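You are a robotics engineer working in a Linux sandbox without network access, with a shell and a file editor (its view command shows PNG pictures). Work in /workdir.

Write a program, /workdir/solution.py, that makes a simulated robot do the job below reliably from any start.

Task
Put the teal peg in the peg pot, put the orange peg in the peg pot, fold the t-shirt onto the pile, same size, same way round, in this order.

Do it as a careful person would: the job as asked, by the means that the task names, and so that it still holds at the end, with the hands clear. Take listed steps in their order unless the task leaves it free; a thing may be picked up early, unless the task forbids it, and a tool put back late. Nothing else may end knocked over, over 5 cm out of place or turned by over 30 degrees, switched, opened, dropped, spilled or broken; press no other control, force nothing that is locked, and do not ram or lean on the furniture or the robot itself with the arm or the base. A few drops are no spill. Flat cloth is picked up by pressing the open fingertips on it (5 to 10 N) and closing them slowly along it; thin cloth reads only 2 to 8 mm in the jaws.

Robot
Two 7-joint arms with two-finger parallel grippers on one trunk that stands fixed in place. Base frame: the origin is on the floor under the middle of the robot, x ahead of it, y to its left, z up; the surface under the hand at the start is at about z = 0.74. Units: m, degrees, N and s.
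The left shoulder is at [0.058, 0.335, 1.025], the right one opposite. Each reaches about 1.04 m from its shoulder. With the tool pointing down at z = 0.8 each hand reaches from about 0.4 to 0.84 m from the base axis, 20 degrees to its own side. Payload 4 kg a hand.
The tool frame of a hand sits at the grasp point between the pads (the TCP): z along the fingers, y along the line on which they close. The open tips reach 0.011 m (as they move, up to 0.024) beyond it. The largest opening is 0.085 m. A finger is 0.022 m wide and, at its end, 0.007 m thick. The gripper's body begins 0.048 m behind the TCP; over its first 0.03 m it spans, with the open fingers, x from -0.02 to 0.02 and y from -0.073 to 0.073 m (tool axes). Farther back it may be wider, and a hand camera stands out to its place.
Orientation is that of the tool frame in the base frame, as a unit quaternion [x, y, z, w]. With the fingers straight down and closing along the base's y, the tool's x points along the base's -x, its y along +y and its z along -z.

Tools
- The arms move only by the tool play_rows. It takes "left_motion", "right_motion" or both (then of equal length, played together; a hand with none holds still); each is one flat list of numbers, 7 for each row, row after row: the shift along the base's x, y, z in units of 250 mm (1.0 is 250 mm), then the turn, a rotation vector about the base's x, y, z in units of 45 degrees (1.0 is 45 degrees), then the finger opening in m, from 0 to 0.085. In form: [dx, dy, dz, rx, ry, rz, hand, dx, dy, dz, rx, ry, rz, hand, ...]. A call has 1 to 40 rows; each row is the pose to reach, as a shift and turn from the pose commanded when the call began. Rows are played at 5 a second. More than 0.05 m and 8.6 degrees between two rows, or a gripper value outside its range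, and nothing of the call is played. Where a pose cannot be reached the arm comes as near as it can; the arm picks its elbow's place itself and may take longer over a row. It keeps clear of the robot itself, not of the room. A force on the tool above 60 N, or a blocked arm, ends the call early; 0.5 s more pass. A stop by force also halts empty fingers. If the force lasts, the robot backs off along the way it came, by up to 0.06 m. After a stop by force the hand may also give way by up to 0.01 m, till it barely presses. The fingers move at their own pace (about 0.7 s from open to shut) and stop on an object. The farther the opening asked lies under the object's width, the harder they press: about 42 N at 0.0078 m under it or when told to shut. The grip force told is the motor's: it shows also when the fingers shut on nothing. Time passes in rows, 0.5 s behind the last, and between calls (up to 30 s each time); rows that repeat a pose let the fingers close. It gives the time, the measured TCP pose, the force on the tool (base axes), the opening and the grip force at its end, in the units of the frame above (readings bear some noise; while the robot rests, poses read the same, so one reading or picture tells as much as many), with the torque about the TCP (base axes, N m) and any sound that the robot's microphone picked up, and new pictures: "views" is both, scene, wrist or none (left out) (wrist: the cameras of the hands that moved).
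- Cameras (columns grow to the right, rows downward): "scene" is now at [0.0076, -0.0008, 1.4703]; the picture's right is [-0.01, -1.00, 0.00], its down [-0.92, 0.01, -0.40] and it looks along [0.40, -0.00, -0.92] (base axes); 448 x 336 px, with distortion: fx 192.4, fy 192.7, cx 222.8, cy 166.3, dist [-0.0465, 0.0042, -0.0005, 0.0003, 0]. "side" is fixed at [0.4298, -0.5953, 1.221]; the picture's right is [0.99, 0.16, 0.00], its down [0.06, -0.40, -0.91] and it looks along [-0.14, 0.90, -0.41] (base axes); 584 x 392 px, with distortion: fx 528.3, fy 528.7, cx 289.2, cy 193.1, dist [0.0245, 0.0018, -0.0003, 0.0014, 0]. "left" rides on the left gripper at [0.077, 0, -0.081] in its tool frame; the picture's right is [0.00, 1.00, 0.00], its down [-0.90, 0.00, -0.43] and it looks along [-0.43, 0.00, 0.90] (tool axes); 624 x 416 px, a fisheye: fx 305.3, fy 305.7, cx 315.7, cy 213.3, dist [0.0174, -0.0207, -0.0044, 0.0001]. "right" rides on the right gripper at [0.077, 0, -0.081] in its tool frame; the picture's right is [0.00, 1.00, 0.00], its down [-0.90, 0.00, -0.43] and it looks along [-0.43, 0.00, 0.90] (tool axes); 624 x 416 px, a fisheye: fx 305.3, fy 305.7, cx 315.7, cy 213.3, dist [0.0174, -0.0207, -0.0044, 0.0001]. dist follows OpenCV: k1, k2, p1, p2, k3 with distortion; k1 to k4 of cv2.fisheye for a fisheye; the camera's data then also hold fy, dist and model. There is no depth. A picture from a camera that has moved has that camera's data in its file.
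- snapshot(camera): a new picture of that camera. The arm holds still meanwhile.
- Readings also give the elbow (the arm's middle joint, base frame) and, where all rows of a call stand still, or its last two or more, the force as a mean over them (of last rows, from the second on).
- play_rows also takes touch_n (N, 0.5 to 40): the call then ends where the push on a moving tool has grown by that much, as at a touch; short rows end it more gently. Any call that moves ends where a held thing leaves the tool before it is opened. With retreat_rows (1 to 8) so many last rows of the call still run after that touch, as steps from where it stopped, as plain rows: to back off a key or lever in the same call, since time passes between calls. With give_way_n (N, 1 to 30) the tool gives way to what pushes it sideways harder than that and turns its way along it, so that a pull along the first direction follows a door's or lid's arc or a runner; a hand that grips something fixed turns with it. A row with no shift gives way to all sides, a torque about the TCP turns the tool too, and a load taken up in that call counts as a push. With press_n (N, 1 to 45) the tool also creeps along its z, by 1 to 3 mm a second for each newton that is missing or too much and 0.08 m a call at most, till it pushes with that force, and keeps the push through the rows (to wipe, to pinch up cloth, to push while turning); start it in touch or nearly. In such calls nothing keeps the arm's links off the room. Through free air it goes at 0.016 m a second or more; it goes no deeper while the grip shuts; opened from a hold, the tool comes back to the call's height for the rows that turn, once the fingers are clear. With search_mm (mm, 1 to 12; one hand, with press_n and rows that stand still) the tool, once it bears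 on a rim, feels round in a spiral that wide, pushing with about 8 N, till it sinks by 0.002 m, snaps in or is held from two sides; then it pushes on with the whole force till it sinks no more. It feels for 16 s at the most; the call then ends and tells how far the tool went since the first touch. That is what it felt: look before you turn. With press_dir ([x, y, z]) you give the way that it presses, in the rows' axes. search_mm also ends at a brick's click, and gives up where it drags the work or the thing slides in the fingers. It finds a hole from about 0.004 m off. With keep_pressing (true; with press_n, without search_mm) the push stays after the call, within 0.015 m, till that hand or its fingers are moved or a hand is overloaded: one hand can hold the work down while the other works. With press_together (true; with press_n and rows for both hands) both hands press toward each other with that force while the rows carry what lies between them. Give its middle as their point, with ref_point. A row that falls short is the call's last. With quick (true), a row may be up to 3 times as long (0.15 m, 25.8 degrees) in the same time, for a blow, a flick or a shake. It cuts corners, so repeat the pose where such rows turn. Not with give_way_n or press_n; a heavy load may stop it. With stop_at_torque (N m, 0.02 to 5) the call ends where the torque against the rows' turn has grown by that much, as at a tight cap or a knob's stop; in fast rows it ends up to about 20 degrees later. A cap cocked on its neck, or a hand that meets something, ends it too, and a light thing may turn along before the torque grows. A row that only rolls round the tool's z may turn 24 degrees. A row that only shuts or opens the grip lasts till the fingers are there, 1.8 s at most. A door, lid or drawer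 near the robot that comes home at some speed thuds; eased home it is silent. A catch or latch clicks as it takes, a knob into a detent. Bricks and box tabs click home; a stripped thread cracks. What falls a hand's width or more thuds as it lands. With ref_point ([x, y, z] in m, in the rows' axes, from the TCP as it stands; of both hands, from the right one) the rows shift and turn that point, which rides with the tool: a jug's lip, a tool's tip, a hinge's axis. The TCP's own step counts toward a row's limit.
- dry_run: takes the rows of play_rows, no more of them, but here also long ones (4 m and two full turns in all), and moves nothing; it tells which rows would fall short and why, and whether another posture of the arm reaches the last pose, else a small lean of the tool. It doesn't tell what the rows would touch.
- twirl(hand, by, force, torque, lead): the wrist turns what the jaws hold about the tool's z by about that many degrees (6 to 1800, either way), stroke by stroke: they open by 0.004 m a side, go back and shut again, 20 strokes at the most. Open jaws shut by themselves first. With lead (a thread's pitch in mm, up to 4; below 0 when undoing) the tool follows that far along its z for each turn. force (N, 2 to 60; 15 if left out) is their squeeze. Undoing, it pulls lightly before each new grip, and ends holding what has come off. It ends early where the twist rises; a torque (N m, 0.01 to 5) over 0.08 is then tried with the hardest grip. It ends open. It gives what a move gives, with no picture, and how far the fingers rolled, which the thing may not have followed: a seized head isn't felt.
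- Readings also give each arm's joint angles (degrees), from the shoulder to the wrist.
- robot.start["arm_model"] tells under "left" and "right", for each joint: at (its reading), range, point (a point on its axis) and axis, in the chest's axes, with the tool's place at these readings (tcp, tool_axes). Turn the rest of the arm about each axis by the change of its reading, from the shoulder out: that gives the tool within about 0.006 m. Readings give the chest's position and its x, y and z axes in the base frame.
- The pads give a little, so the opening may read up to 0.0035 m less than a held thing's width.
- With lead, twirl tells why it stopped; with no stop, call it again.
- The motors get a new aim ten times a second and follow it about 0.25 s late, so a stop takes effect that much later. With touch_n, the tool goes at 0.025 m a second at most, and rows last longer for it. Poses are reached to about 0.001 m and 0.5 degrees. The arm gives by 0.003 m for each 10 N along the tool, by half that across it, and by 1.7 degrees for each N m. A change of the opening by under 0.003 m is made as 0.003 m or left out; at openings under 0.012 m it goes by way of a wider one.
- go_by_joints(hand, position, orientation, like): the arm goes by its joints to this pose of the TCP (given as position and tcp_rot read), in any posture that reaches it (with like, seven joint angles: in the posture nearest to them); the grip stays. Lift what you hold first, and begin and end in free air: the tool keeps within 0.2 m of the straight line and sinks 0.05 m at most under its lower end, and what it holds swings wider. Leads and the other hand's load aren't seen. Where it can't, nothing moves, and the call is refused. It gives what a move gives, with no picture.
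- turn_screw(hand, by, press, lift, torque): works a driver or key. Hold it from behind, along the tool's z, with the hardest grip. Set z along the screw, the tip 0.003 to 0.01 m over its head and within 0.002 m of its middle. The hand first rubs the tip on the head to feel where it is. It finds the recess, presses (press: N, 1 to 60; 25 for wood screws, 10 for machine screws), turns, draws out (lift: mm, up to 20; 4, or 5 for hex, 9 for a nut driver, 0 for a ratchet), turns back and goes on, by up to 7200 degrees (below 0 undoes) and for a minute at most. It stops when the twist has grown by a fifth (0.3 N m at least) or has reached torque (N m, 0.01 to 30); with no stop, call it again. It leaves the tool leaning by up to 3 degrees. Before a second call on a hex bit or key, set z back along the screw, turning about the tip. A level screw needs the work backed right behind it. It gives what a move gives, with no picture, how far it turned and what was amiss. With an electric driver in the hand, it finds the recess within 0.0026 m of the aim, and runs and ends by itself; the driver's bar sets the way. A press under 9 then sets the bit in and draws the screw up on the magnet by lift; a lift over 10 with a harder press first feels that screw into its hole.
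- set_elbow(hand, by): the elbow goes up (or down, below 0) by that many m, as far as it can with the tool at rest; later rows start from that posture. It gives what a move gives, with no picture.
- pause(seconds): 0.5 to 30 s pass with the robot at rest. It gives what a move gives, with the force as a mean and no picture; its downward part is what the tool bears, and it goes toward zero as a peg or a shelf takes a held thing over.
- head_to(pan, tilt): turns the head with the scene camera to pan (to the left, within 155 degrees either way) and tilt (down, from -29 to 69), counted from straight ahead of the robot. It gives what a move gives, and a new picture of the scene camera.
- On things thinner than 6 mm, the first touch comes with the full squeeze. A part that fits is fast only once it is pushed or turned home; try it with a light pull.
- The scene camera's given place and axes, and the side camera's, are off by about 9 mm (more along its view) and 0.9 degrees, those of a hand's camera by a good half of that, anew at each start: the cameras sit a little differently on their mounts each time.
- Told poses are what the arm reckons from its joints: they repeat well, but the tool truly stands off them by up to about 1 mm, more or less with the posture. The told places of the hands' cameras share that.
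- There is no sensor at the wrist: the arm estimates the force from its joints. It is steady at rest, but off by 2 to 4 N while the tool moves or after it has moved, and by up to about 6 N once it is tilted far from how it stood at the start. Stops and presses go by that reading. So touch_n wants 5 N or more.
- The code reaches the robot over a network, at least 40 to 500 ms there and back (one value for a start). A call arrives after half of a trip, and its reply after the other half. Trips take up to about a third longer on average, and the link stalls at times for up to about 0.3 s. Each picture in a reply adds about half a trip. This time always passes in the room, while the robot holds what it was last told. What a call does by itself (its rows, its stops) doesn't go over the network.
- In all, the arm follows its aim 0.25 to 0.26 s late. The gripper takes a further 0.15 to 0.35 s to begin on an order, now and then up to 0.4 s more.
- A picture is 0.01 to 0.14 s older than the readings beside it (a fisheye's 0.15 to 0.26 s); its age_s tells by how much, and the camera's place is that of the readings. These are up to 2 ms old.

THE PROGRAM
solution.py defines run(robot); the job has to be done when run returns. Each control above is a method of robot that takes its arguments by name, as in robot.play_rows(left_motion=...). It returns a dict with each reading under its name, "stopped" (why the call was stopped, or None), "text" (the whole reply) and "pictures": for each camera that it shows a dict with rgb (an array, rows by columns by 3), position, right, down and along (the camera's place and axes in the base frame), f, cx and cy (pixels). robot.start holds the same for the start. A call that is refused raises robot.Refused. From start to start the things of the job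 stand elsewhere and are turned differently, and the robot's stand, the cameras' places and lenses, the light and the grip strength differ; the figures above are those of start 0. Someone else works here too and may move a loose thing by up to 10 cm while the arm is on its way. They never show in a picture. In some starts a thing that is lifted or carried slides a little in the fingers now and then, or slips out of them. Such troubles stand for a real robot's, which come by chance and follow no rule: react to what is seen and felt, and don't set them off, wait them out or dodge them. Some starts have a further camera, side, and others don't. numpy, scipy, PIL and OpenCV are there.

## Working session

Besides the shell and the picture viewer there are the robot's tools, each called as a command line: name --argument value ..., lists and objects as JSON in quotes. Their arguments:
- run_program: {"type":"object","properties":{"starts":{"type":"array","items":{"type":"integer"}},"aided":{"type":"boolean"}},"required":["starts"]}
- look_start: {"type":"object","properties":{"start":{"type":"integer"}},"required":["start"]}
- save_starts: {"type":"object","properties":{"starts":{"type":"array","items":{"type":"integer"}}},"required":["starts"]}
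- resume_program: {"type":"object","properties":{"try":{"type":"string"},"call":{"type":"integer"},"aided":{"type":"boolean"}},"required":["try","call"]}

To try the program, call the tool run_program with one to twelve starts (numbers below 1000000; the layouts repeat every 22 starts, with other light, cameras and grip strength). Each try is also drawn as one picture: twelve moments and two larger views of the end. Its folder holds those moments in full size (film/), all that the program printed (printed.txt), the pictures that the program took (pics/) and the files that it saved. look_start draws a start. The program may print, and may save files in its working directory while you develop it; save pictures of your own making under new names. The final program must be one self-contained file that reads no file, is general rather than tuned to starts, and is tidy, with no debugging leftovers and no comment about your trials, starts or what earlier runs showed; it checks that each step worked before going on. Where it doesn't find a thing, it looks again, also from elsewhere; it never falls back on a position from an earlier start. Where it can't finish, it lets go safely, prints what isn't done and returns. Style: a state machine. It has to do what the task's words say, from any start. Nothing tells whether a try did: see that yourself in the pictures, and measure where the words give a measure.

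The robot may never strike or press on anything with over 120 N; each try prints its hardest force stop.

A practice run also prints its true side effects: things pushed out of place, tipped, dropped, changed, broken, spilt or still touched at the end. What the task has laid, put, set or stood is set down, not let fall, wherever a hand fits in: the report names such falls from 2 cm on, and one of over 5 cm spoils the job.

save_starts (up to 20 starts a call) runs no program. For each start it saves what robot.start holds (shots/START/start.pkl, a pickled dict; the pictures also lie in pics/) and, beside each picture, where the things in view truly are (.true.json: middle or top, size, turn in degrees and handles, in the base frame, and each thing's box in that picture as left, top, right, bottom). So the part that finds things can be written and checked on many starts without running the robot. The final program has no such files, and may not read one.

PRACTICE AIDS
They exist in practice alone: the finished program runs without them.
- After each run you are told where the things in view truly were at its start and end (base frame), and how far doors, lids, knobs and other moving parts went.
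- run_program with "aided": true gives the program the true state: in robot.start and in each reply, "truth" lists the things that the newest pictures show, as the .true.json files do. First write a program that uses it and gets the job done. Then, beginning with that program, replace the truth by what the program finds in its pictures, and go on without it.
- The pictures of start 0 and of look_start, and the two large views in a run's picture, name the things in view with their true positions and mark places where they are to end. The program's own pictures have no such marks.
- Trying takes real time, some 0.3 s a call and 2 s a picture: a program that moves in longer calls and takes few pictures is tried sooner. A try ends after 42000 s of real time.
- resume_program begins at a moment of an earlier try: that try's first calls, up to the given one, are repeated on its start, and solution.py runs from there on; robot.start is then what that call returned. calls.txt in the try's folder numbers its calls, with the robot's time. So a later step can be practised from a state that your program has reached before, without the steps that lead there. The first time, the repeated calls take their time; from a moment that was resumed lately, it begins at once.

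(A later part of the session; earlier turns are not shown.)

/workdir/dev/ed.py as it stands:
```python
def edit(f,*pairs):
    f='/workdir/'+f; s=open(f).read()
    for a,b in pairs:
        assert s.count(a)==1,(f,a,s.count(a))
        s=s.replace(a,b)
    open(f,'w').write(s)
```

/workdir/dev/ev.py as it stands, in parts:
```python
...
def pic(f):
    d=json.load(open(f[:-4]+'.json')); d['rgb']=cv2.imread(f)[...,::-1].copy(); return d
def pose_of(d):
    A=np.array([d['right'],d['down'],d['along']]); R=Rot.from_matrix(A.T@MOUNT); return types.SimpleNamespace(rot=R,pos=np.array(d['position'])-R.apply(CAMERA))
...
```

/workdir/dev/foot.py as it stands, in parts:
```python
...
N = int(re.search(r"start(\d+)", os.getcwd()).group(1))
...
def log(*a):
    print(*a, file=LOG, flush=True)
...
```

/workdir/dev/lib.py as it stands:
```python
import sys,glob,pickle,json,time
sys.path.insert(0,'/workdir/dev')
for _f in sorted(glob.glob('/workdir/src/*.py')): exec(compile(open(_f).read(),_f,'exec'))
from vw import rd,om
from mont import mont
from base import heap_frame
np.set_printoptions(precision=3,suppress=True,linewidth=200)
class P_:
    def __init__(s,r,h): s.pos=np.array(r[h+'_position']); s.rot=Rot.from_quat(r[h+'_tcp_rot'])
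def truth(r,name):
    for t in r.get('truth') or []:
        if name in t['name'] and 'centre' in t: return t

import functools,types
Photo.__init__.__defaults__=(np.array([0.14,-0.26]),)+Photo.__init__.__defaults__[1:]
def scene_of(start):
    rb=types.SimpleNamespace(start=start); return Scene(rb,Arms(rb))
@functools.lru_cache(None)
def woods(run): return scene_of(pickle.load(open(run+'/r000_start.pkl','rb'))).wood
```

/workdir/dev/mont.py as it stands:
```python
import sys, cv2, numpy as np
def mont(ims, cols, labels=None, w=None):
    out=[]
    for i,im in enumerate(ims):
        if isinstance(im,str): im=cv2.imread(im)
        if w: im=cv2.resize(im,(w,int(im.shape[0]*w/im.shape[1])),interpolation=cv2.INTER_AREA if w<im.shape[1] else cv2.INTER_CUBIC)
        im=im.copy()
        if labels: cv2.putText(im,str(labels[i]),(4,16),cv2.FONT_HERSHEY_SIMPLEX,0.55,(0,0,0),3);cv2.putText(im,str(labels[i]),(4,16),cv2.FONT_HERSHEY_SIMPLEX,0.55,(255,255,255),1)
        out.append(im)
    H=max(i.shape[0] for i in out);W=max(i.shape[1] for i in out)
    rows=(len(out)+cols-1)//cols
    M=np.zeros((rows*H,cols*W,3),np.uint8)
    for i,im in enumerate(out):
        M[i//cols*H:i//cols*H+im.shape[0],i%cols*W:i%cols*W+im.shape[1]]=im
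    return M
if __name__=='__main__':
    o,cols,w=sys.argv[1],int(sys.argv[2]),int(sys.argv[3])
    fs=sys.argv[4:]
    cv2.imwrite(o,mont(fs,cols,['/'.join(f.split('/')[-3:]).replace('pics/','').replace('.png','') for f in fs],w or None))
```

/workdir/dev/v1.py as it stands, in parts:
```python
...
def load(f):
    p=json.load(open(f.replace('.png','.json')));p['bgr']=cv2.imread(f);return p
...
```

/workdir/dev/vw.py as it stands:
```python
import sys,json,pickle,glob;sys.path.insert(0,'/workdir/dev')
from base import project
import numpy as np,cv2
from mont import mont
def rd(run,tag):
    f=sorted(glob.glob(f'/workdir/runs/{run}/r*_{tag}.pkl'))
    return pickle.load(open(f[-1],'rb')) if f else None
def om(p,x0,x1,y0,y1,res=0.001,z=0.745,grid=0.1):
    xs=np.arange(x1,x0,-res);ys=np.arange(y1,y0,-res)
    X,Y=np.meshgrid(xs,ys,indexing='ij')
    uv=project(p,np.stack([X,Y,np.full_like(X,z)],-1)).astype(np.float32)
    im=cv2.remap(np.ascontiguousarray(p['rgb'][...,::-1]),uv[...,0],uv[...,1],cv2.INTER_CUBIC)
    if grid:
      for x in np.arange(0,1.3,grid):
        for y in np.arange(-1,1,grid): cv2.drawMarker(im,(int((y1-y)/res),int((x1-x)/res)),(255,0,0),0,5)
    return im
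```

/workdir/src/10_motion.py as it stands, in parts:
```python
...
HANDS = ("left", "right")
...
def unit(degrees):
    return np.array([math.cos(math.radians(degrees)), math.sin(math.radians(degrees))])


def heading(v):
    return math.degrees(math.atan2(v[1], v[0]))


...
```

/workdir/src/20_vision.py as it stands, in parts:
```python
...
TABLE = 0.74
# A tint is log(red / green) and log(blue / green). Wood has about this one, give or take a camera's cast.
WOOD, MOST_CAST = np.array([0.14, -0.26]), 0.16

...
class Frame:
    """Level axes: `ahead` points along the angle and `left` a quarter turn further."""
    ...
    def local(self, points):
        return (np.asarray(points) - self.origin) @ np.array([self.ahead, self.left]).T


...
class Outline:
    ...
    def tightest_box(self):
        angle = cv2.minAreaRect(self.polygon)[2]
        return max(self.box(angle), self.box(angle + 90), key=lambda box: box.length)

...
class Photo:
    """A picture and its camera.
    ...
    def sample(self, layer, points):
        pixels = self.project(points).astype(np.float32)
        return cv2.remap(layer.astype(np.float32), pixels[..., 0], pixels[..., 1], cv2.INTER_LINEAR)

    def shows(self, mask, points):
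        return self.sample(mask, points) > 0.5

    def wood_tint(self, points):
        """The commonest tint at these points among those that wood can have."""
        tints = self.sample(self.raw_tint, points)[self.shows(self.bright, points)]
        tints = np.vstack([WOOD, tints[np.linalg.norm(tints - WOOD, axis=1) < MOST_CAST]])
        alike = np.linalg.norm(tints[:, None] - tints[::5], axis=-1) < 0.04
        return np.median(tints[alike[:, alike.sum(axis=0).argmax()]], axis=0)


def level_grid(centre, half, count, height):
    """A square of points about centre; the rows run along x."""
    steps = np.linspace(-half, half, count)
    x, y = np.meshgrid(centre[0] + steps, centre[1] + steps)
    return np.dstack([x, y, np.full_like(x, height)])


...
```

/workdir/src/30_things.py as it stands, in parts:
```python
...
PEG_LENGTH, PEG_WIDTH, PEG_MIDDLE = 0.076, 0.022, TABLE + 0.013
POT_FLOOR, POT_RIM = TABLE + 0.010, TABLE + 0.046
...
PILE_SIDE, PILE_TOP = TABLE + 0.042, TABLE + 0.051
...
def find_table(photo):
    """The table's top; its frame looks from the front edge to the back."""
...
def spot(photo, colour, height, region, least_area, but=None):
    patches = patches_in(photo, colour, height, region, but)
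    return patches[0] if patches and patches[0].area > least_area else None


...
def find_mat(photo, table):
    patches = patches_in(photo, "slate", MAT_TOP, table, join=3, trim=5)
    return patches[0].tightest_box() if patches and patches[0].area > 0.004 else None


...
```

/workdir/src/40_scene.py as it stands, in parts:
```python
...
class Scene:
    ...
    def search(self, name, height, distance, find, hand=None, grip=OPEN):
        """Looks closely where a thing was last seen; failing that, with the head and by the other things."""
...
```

View /workdir/tmp/a.png

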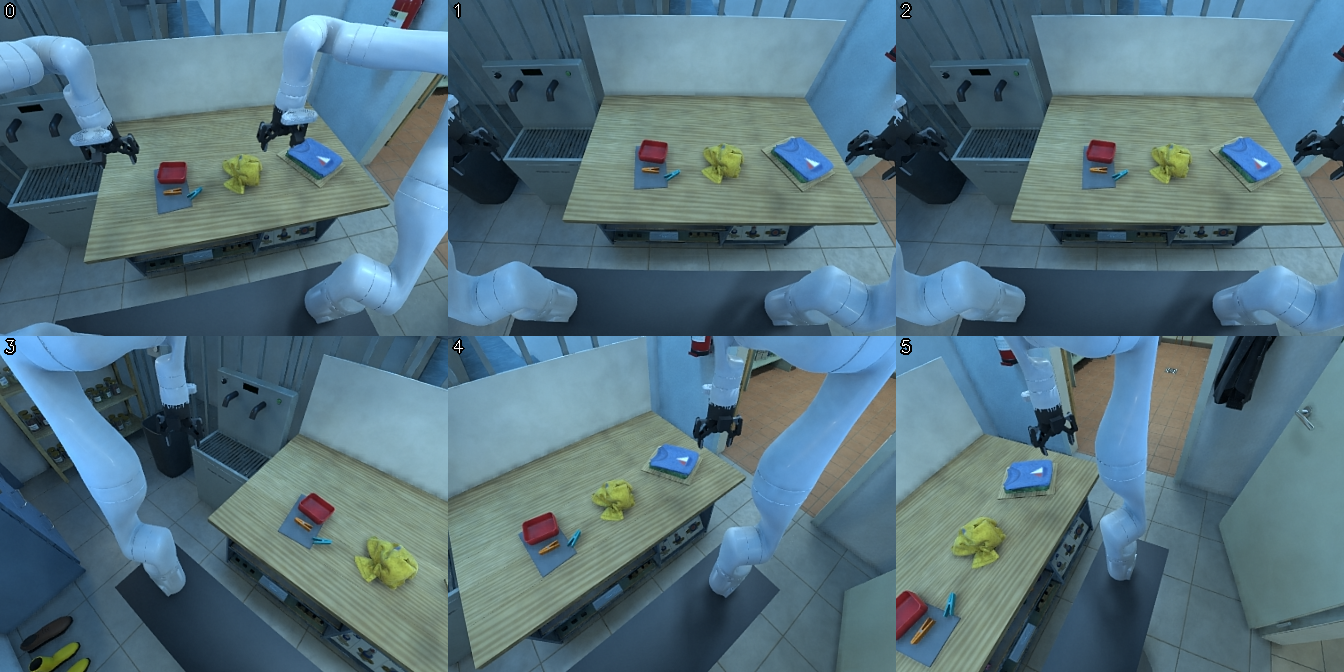

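```bash
cd /workdir && ls shots | sort -n | tr '\n' ' '; cat dev/tints.py; cat dev/tables2.py; cat dev/allpics.py | head -40
```

```text
0 1 2 3 4 5 6 7 8 9 10 11 12 13 14 15 16 17 18 19 20 21 22 23 24 25 26 27 28 29 30 31 32 33 34 35 36 37 38 39 228 import sys,os; sys.path.insert(0,'/workdir/dev')
from ev import *
rows={}
for d in sorted(glob.glob('/workdir/runs/*_start*'))+sorted(glob.glob('/workdir/shots/*')):
    n=int(d.split('start')[-1].split('/')[-1]) if 'runs' in d else int(d.split('/')[-1])
    if n in rows or not os.path.exists(d+'/pics/000_left.png'): continue
    try: P={c:pic(d+f'/pics/000_{c}.png') for c in ('scene',*HANDS)}
    except Exception as e: continue
    u=np.mean([pose_of(P[h]).pos for h in HANDS],0)[:2]
    if not (0.1<u[0]<0.8): continue
    g=level_grid(u+.15*unit(heading(u)),.28,45,TABLE)
    r=[]
    for c in P:
        ph=Photo(P[c]); w=ph.wood_tint(g); t=ph.sample(ph.raw_tint,g)[ph.shows(ph.bright,g)]
        r+= [*w,(np.linalg.norm(t-w,axis=1)<.05).sum()/45**2]
    rows[n]=r+[*u]
A=np.array(list(rows.values())); N=np.array(list(rows))
print(len(A))
for i,c in enumerate(('scene',*HANDS)):
    print(c,[np.round(np.percentile(A[:,3*i+k],[0,1,5,50,95,99,100]),2).tolist() for k in range(3)])
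    k=np.argsort(A[:,3*i+2])[:6]; print([(int(N[j]),np.round(A[j,3*i:3*i+3],2).tolist()) for j in k])
print(np.round(np.percentile(A[:,9:],[0,5,50,95,100],axis=0),2))
pickle.dump(rows,open('/workdir/tmp/tints.pkl','wb'))
import sys,os; sys.path.insert(0,'/workdir/dev')
from tables import *
seen=set(); out={}
for d in sorted(glob.glob('/workdir/runs/*_start*')):
    b,n=os.path.basename(d).split('_start'); n=int(n)
    if int(b)<12 or not os.path.exists(d+'/pics/000_left.png'): continue
    try: H=head_photos(b,n)
    except Exception as e: print(b,n,e); continue
    if len(H)<2: continue
    t0=find_table(H[0][1]); t=find_table(H[1][1])
    f=lambda t:(round(t.frame.angle),*mm([t.length,t.width,t.frame.local(np.zeros(2))[0]+t.length/2])) if t else None
    out.setdefault(n%22,[]).append((n,f(t), 'no first' if not t0 else round(heading(t0.centre))))
for k in sorted(out): print(k,out[k])
# all pictures of a run: allpics.py RUN cols w [cams]
import sys; sys.path.insert(0,'/workdir/dev')
from lib import *
ims=[];lab=[]
for run in sys.argv[1].split(','):
  for f in sorted(glob.glob(f'/workdir/runs/{run}/r*.pkl')):
    if f.endswith('_start.pkl') or 'resumed' in f: continue
    r=pickle.load(open(f,'rb')); s=truth(r,'yellow')
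    for c,p in r['pictures'].items():
        if len(sys.argv)>4 and c not in sys.argv[4]: continue
        ph=Photo(p); m=ph.mask('yellow'); m=cv2.morphologyEx(m.astype(np.uint8),cv2.MORPH_OPEN,disc(5))>0
        if m.sum()<200: continue
        v,u=np.nonzero(m); h=int(max(np.ptp(np.percentile(v,[2,98])),np.ptp(np.percentile(u,[2,98])))*0.85)+10; cu,cv=int(np.median(u)),int(np.median(v))
        im=cv2.copyMakeBorder(np.ascontiguousarray(p['rgb'][...,::-1]),600,600,600,600,cv2.BORDER_CONSTANT)[600+cv-h:600+cv+h,600+cu-h:600+cu+h]
        ims.append(im); lab.append(f"{run[-2:]} {f.split('/')[-1][1:12]} {c}")
cv2.imwrite('/workdir/tmp/a.png',mont(ims,int(sys.argv[2]),lab,int(sys.argv[3])))
```

```bash
cd /workdir && cat > dev/tints2.py <<'EOF'
# the unrestricted commonest tint under the hands, for every start seen
import sys,os; sys.path.insert(0,'/workdir/dev')
from ev import *
def starts():
    seen={}
    for d in sorted(glob.glob('/workdir/runs/*_start*'))+sorted(glob.glob('/workdir/shots/*')):
        n=int(d.split('start')[-1].split('/')[-1]) if 'runs' in d else int(d.split('/')[-1])
        if n in seen or not os.path.exists(d+'/pics/000_left.png'): continue
        try: P={c:pic(d+f'/pics/000_{c}.png') for c in ('scene',*HANDS)}
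        except Exception as e: continue
        if min(pose_of(P[h]).pos[2] for h in HANDS)<.9 or (os.path.exists(d+'/log.txt') and 'survey' not in open(d+'/log.txt').read()[:200]): continue
        seen[n]=d; yield n,d,P
def mode(t,r=.04):
    alike=np.linalg.norm(t[:,None]-t[::5],axis=-1)<r; k=alike[:,alike.sum(0).argmax()]; return np.median(t[k],0),k.sum()
if __name__=='__main__':
    rows={}
    for n,d,P in starts():
        u=np.mean([pose_of(P[h]).pos for h in HANDS],0)[:2]; g=level_grid(u+.15*unit(heading(u)),.28,45,TABLE); r=[]
        for c in P:
            ph=Photo(P[c]); w=ph.wood_tint(g); t=ph.sample(ph.raw_tint,g)[ph.shows(ph.bright,g)]; m,cnt=mode(t)
            r.append([*w,*m,cnt/45**2,(np.linalg.norm(t-w,axis=1)<.04).sum()/45**2])
        rows[n]=r
    A=np.array(list(rows.values())); N=np.array(list(rows)); print(len(A))
    for i,c in enumerate(('scene',*HANDS)):
        print(c,'mean',A[:,i,:2].mean(0),'sd',A[:,i,:2].std(0),'corr',np.corrcoef(A[:,i,:2].T)[0,1].round(2),'dist pct',np.percentile(np.linalg.norm(A[:,i,:2]-WOOD,axis=1),[50,90,99,100]))
        for j in np.nonzero(np.linalg.norm(A[:,i,:2]-A[:,i,2:4],axis=1)>.02)[0]: print('   ',N[j],A[j,i].round(2))
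    pickle.dump(rows,open('/workdir/tmp/tints.pkl','wb'))
    im=np.full((700,700,3),255,np.uint8)
    for i,col in enumerate([(0,0,255),(0,160,0),(255,0,0)]):
        for p in A[:,i,2:4]: cv2.circle(im,tuple(np.round(350+(p-WOOD)*[1000,-1000]).astype(int).tolist()),3,col,-1)
    cv2.circle(im,(350,350),160,(0,0,0),1); cv2.imwrite('/workdir/tmp/a.png',im)
EOF
python dev/tints2.py
```

```text
143
scene mean [ 0.143 -0.259] sd [0.029 0.026] corr -0.56 dist pct [0.027 0.054 0.118 0.137]
    373 [ 0.18 -0.29 -0.    0.01  0.29  0.27]
    455 [ 0.13 -0.25 -0.15 -0.11  0.63  0.  ]
left mean [ 0.135 -0.247] sd [0.027 0.028] corr -0.6 dist pct [0.033 0.065 0.087 0.13 ]
    391 [ 0.14 -0.26 -0.09 -0.14  0.45  0.  ]
right mean [ 0.141 -0.253] sd [0.026 0.026] corr -0.52 dist pct [0.03  0.058 0.095 0.099]
```

View /workdir/tmp/a.png

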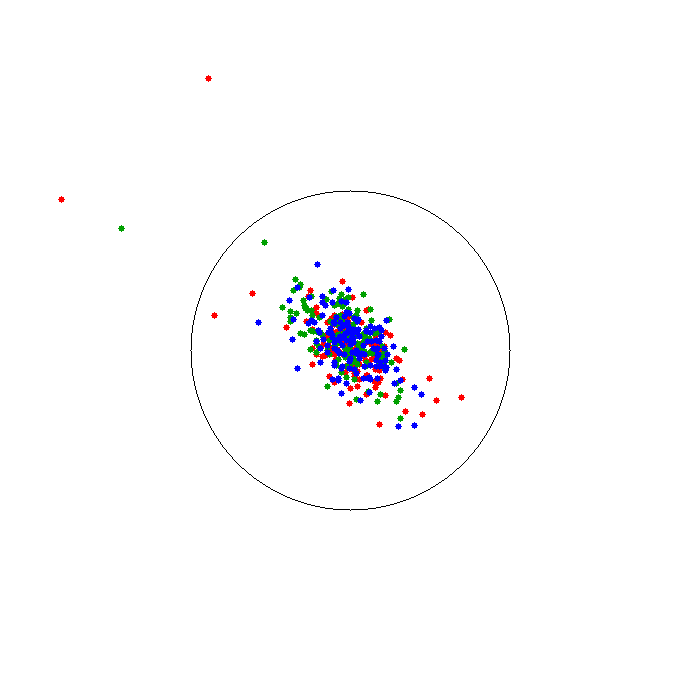

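```bash
cd /workdir && python - <<'EOF'
import sys; sys.path.insert(0,'dev')
from ed import edit
edit('src/20_vision.py',
('WOOD, MOST_CAST = np.array([0.14, -0.26]), 0.16','WOOD, FAIR_CAST = np.array([0.14, -0.26]), 0.2'),
('''        """The commonest tint at these points among those that wood can have."""
        tints = self.sample(self.raw_tint, points)[self.shows(self.bright, points)]
        tints = np.vstack([WOOD, tints[np.linalg.norm(tints - WOOD, axis=1) < MOST_CAST]])
        alike = np.linalg.norm(tints[:, None] - tints[::5], axis=-1) < 0.04
        return np.median(tints[alike[:, alike.sum(axis=0).argmax()]], axis=0)
''','''        """The commonest tint at these points; one that lies far from that of wood counts less."""
        tints = np.vstack([WOOD, self.sample(self.raw_tint, points)[self.shows(self.bright, points)]])
        alike = np.linalg.norm(tints[:, None] - tints[::5], axis=-1) < 0.04
        votes = alike.sum(axis=0) / (1 + ((tints[::5] - WOOD) ** 2).sum(axis=1) / FAIR_CAST ** 2)
        return np.median(tints[alike[:, votes.argmax()]], axis=0)
'''))
EOF
python dev/tints2.py
```

```text
143
scene mean [ 0.141 -0.258] sd [0.037 0.028] corr -0.66 dist pct [0.027 0.056 0.13  0.324]
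    373 [ 0.18 -0.29 -0.    0.01  0.29  0.27]
left mean [ 0.133 -0.246] sd [0.033 0.029] corr -0.63 dist pct [0.033 0.065 0.114 0.255]
right mean [ 0.141 -0.254] sd [0.026 0.026] corr -0.49 dist pct [0.029 0.055 0.092 0.095]
```

save_starts --starts '[1000,1001,1002,1003,1004,1005,1006,1007,1008,1009,1010,1011,1012,1013,1014,1015,1016,1017,1018,1019]'

```text
shots/1000: start.pkl, pics/000_scene.true.json, pics/000_right.true.json, pics/000_left.true.json, pics/000_side.true.json
shots/1001: start.pkl, pics/000_scene.true.json, pics/000_right.true.json, pics/000_left.true.json, pics/000_side.true.json
shots/1002: start.pkl, pics/000_scene.true.json, pics/000_right.true.json, pics/000_left.true.json, pics/000_side.true.json
shots/1003: start.pkl, pics/000_scene.true.json, pics/000_right.true.json, pics/000_left.true.json, pics/000_side.true.json
shots/1004: start.pkl, pics/000_scene.true.json, pics/000_right.true.json, pics/000_left.true.json, pics/000_side.true.json
shots/1005: start.pkl, pics/000_scene.true.json, pics/000_right.true.json, pics/000_left.true.json, pics/000_side.true.json
shots/1006: start.pkl, pics/000_scene.true.json, pics/000_right.true.json, pics/000_left.true.json, pics/000_side.true.json
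shots/1007: start.pkl, pics/000_scene.true.json, pics/000_right.true.json, pics/000_left.true.json, pics/000_side.true.json
shots/1008: start.pkl, pics/000_scene.true.json, pics/000_right.true.json, pics/000_left.true.json, pics/000_side.true.json
shots/1009: start.pkl, pics/000_scene.true.json, pics/000_right.true.json, pics/000_left.true.json, pics/000_side.true.json
shots/1010: start.pkl, pics/000_scene.true.json, pics/000_right.true.json, pics/000_left.true.json, pics/000_side.true.json
shots/1011: start.pkl, pics/000_scene.true.json, pics/000_right.true.json, pics/000_left.true.json, pics/000_side.true.json
shots/1012: start.pkl, pics/000_scene.true.json, pics/000_right.true.json, pics/000_left.true.json, pics/000_side.true.json
shots/1013: start.pkl, pics/000_scene.true.json, pics/000_right.true.json, pics/000_left.true.json, pics/000_side.true.json
shots/1014: start.pkl, pics/000_scene.true.json, pics/000_right.true.json, pics/000_left.true.json, pics/000_side.true.json
shots/1015: start.pkl, pics/000_scene.true.json, pics/000_right.true.json, pics/000_left.true.json, pics/000_side.true.json
shots/1016: start.pkl, pics/000_scene.true.json, pics/000_right.true.json, pics/000_left.true.json, pics/000_side.true.json
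shots/1017: start.pkl, pics/000_scene.true.json, pics/000_right.true.json, pics/000_left.true.json, pics/000_side.true.json
shots/1018: start.pkl, pics/000_scene.true.json, pics/000_right.true.json, pics/000_left.true.json, pics/000_side.true.json
shots/1019: start.pkl, pics/000_scene.true.json, pics/000_right.true.json, pics/000_left.true.json, pics/000_side.true.json
```

```bash
cd /workdir; ls shots/1000 shots/1000/pics; python -c "
import json; print(json.dumps(json.load(open('shots/1000/pics/000_scene.true.json')))[:1500])"
```

```text
shots/1000:
pics
start.pkl

shots/1000/pics:
000_left.json
000_left.png
000_left.true.json
000_right.json
000_right.png
000_right.true.json
000_scene.json
000_scene.png
000_scene.true.json
000_side.json
000_side.png
000_side.true.json
{"time_s": 0.0, "things": [{"name": "teal peg", "centre": [0.47, 0.166, 0.748], "size": [0.076, 0.022, 0.017], "yaw": -97.0, "tilt": 0, "foot_top_z": [0.74, 0.757], "box": [155, 202, 177, 210]}, {"name": "peg pot", "top": [0.722, 0.18, 0.75], "size": [0.11, 0.09], "yaw": -93.0}, {"name": "orange peg", "centre": [0.6, 0.158, 0.754], "size": [0.076, 0.022, 0.017], "yaw": -3.0, "tilt": 0, "foot_top_z": [0.746, 0.763], "box": [167, 165, 174, 185]}, {"name": "yellow t-shirt", "centre": [0.631, -0.176, 0.775], "corners": [[0.556, -0.224, 0.742], [0.714, -0.258, 0.751], [0.715, -0.099, 0.741], [0.563, -0.084, 0.742]], "top_z": 0.858, "own_corners": [[0.589, -0.194, 0.743], [0.63, -0.189, 0.741], [0.695, -0.233, 0.741], [0.584, -0.083, 0.741]], "lies_open": 0.21, "neck": [0.679, -0.148, 0.746], "box": [230, 142, 277, 188]}, {"name": "folded blue t-shirt", "centre": [0.592, -0.532, 0.78], "size": [0.189, 0.229, 0.021], "yaw": -63.0, "tilt": 0, "foot_top_z": [0.77, 0.791], "box": [316, 138, 384, 189]}, {"name":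 "folded green t-shirt", "centre": [0.599, -0.527, 0.759], "size": [0.189, 0.229, 0.021], "yaw": -66.0, "tilt": 0, "foot_top_z": [0.747, 0.771], "box": [312, 151, 361, 192]}, {"name": "peg mat", "centre": [0.657, 0.184, 0.743], "size": [0.14, 0.24, 0.006], "yaw": -93.0, "tilt": 0, "foot_top_z": [0.74, 0.746], "box": [142, 144, 184, 192]}, {"name": "clothes board", "centre": [0.595, -0.526, 0.744], "size": [0.21, 0.26, 0.009], "yaw": -64.0, "tilt": 0, "foot_top_z": [0.74, 0.749], 
```

```bash
cd /workdir && grep -n "FAIR_CAST" src/*.py && cat > dev/vis.py <<'EOF'
# the finders on the start pictures of all starts with truth beside them
import sys,os; sys.path.insert(0,'/workdir/dev')
from tints2 import *
def check(n,d,P,scene_pic=None):
    u=np.mean([pose_of(P[h]).pos for h in HANDS],0)[:2]; g=level_grid(u+.15*unit(heading(u)),.28,45,TABLE)
    wood={c:Photo(P[c]).wood_tint(g) for c in P}; ph=Photo(scene_pic or P['scene'],wood['scene']); t=find_table(ph)
    out=f"{n} L{n%22} wood {' '.join(str(np.round(w,2).tolist()).replace(' ','') for w in wood.values())} G {[int(np.median(Photo(P[c]).sample(Photo(P[c]).rgb[...,1],g))) for c in P]} "
    if not t: return out+'NO TABLE'
    pile=spot(ph,'blue',PILE_SIDE,t,.01); b=pile and pile.tightest_box()
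    F={'pile':pile,'pot':spot(ph,'red',POT_RIM,t,.004,b),'mat':find_mat(ph,t),'shirt':spot(ph,'yellow',TABLE+.02,t,.01),'teal':spot(ph,'teal',PEG_MIDDLE,t,.0001,b),'orange':spot(ph,'orange',PEG_MIDDLE,t,.0001,b)}
    return out+f'table {mm([t.length,t.width])} missing '+' '.join(k for k,v in F.items() if not v)
if __name__=='__main__':
    for n,d,P in starts():
        if n in (455,391,373): print(check(n,d,P,pic(d+'/pics/006_scene.png')))
        elif n>=1000: print(check(n,d,P))
EOF
python dev/vis.py; cat > dev/sf.py <<'EOF'
# truth: how the other hem corner and the held corner move in the side folds
import sys; sys.path.insert(0,'/workdir/dev')
from lib import *
import re
for f in sorted(glob.glob(f'/workdir/runs/{sys.argv[1]}_start*/log.txt')):
    st=None; T={}; fr=None; W={}
    for l in open(f):
        if l.startswith('== '): st=l[3:].strip()
        m=re.search(r"TRUE own (.*) neck (\[.*?\]) open .* top (\S+) corners (.*)",l)
        if m: T.setdefault(st,[]).append([np.array(eval(g)) for g in m.groups()])
        m=re.match(r' +spread (\{.*\})',l)
        if m and st=='fold_left_side': d=eval(m.group(1)); fr=Frame(np.array(d['origin']),d['angle'])
        if "PINCH {'tag': 'fold_" in l: W.setdefault(st,[]).extend(round(h[3]*1e3,1) for h in eval(l.split('PINCH')[1])['hands'].values())
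    if 'fold_right_side' not in T: continue
    n=int(f.split('start')[1].split('/')[0]); S=[T['smooth_out'][-1]]+T['fold_left_side']+T['fold_right_side']
    H=np.array([fr.local(s[0][:2,:2])[:,1] for s in S])*1000; k=H[0].argmax()
    print(n,'L%d'%(n%22),'x %.2f'%fr.origin[0],'left corner',H[:,k].round().astype(int),'right corner',H[:,1-k].round().astype(int),W['fold_left_side'][1],W['fold_right_side'][1])
EOF
python dev/sf.py 029; python dev/sf.py 028
```

```text
src/20_vision.py:8:WOOD, FAIR_CAST = np.array([0.14, -0.26]), 0.2
src/20_vision.py:168:        votes = alike.sum(axis=0) / (1 + ((tints[::5] - WOOD) ** 2).sum(axis=1) / FAIR_CAST ** 2)
373 L21 wood [0.18,-0.29] [0.18,-0.31] [0.08,-0.25] G [134, 119, 134] table [796, 1135] missing 
391 L17 wood [0.17,-0.29] [-0.09,-0.14] [0.13,-0.26] G [144, 168, 158] table [826, 1216] missing 
455 L15 wood [-0.15,-0.11] [0.16,-0.3] [0.17,-0.28] G [134, 126, 128] table [835, 1235] missing 
1000 L10 wood [0.15,-0.23] [0.1,-0.22] [0.14,-0.27] G [158, 184, 163] table [826, 1225] missing 
1001 L11 wood [0.18,-0.28] [0.14,-0.25] [0.12,-0.23] G [125, 135, 151] table [807, 1214] missing 
1002 L12 wood [0.12,-0.25] [0.16,-0.29] [0.1,-0.21] G [107, 124, 133] table [453, 1224] missing 
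1003 L13 wood [0.14,-0.26] [0.12,-0.25] [0.13,-0.25] G [138, 155, 134] table [822, 1209] missing 
1004 L14 wood [0.14,-0.26] [0.19,-0.28] [0.15,-0.28] G [113, 132, 126] table [886, 1249] missing 
1005 L15 wood [0.15,-0.32] [0.17,-0.32] [0.17,-0.31] G [127, 131, 127] table [824, 1239] missing 
1006 L16 wood [0.1,-0.25] [0.17,-0.26] [0.16,-0.24] G [134, 153, 165] table [852, 1252] missing 
1007 L17 wood [0.16,-0.28] [0.15,-0.27] [0.15,-0.25] G [115, 141, 149] table [848, 1224] missing 
1008 L18 wood [0.11,-0.2] [0.15,-0.24] [0.17,-0.25] G [149, 120, 149] table [830, 1254] missing 
1009 L19 wood [0.18,-0.23] [0.13,-0.21] [0.13,-0.21] G [144, 171, 152] table [829, 1237] missing 
1010 L20 wood [0.17,-0.28] [0.15,-0.25] [0.11,-0.22] G [140, 128, 136] table [851, 1249] missing 
1011 L21 wood [0.13,-0.24] [0.16,-0.25] [0.14,-0.24] G [142, 154, 164] table [816, 1241] missing 
1012 L0 wood [0.11,-0.25] [0.18,-0.28] [0.12,-0.25] G [145, 177, 146] table [814, 1239] missing 
1013 L1 wood [0.15,-0.28] [0.19,-0.3] [0.11,-0.26] G [120, 127, 127] table [864, 1269] missing 
1014 L2 wood [0.11,-0.24] [0.12,-0.25] [0.11,-0.25] G [131, 166, 152] table [870, 1255] missing 
1015 L3 wood [0.1,-0.25] [0.11,-0.22] [0.12,-0.25] G [110, 148, 146] table [825, 1253] missing 
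1016 L4 wood [0.13,-0.26] [0.11,-0.23] [0.19,-0.27] G [120, 159, 137] table [836, 1232] missing 
1017 L5 wood [0.18,-0.34] [0.15,-0.3] [0.16,-0.28] G [127, 137, 142] table [819, 1207] missing 
1018 L6 wood [0.13,-0.23] [0.1,-0.18] [0.16,-0.24] G [138, 173, 145] table [842, 1254] missing 
1019 L7 wood [0.14,-0.26] [0.04,-0.19] [0.14,-0.27] G [134, 136, 140] table [827, 1222] missing 
440 L0 x 0.31 left corner [162  27   5   6  13] right corner [-147 -148 -147  -44  -17] 2.1 2.4
442 L2 x 0.32 left corner [161  41   1   1   9] right corner [-138 -134 -134  -52  -26] 3.1 3.6
443 L3 x 0.31 left corner [156  33  -2   0  21] right corner [-153 -152 -152  -35  -10] 1.9 3.1
447 L7 x 0.33 left corner [152  31   3   3  27] right corner [-151 -151 -151  -33    1] 2.3 2.3
449 L9 x 0.38 left corner [152  45  -8  -5  34] right corner [-139 -139 -147  -29   15] 3.1 2.4
450 L10 x 0.41 left corner [147  27   0   4  24] right corner [-146 -143 -149  -37   -2] 2.1 2.3
452 L12 x 0.45 left corner [159  32   8  14  41] right corner [-151 -151 -146  -41    2] 2.0 2.4
453 L13 x 0.34 left corner [149  48  -8  -7   5] right corner [-135 -136 -136  -41  -23] 2.8 2.4
457 L17 x 0.39 left corner [159  41  -2   0  30] right corner [-147 -147 -153  -52    0] 4.5 4.5
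460 L20 x 0.41 left corner [162  38   1   2  43] right corner [-143 -143 -144  -40    7] 2.3 2.1
461 L21 x 0.38 left corner [156  39  11  12  23] right corner [-151 -146 -146  -50  -13] 3.5 2.9
383 L9 x 0.41 left corner [153  18  16] right corner [-142 -138  -16] 4.4 2.8
384 L10 x 0.40 left corner [148  -1   6] right corner [-152 -149   -8] 4.0 2.5
386 L12 x 0.47 left corner [143 -12  32] right corner [-141 -141    5] 1.9 2.4
389 L15 x 0.35 left corner [158  10  12] right corner [-144 -145   -8] 3.0 2.3
391 L17 x 0.40 left corner [156   6   9] right corner [-141 -127  -30] 3.6 4.8
395 L21 x 0.37 left corner [153   8  12] right corner [-135 -120  -34] 3.2 4.0
405 L9 x 0.41 left corner [147  -7   4] right corner [-154 -152  -20] 2.4 2.4
406 L10 x 0.43 left corner [152  20  33] right corner [-153 -149  -14] 3.2 2.4
408 L12 x 0.44 left corner [161  -7   9] right corner [-148 -139   -8] 3.5 3.2
411 L15 x 0.34 left corner [152  -1   0] right corner [-161 -155  -11] 2.9 2.9
413 L17 x 0.39 left corner [147 -10  23] right corner [-140 -140    7] 3.1 2.3
417 L21 x 0.38 left corner [157   0  16] right corner [-156 -145  -30] 3.8 3.2
```

```bash
cd /workdir && python dev/seq.py "[('029',n) for n in (449,452,453,460,461)]"
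```

```text
(no output)
```

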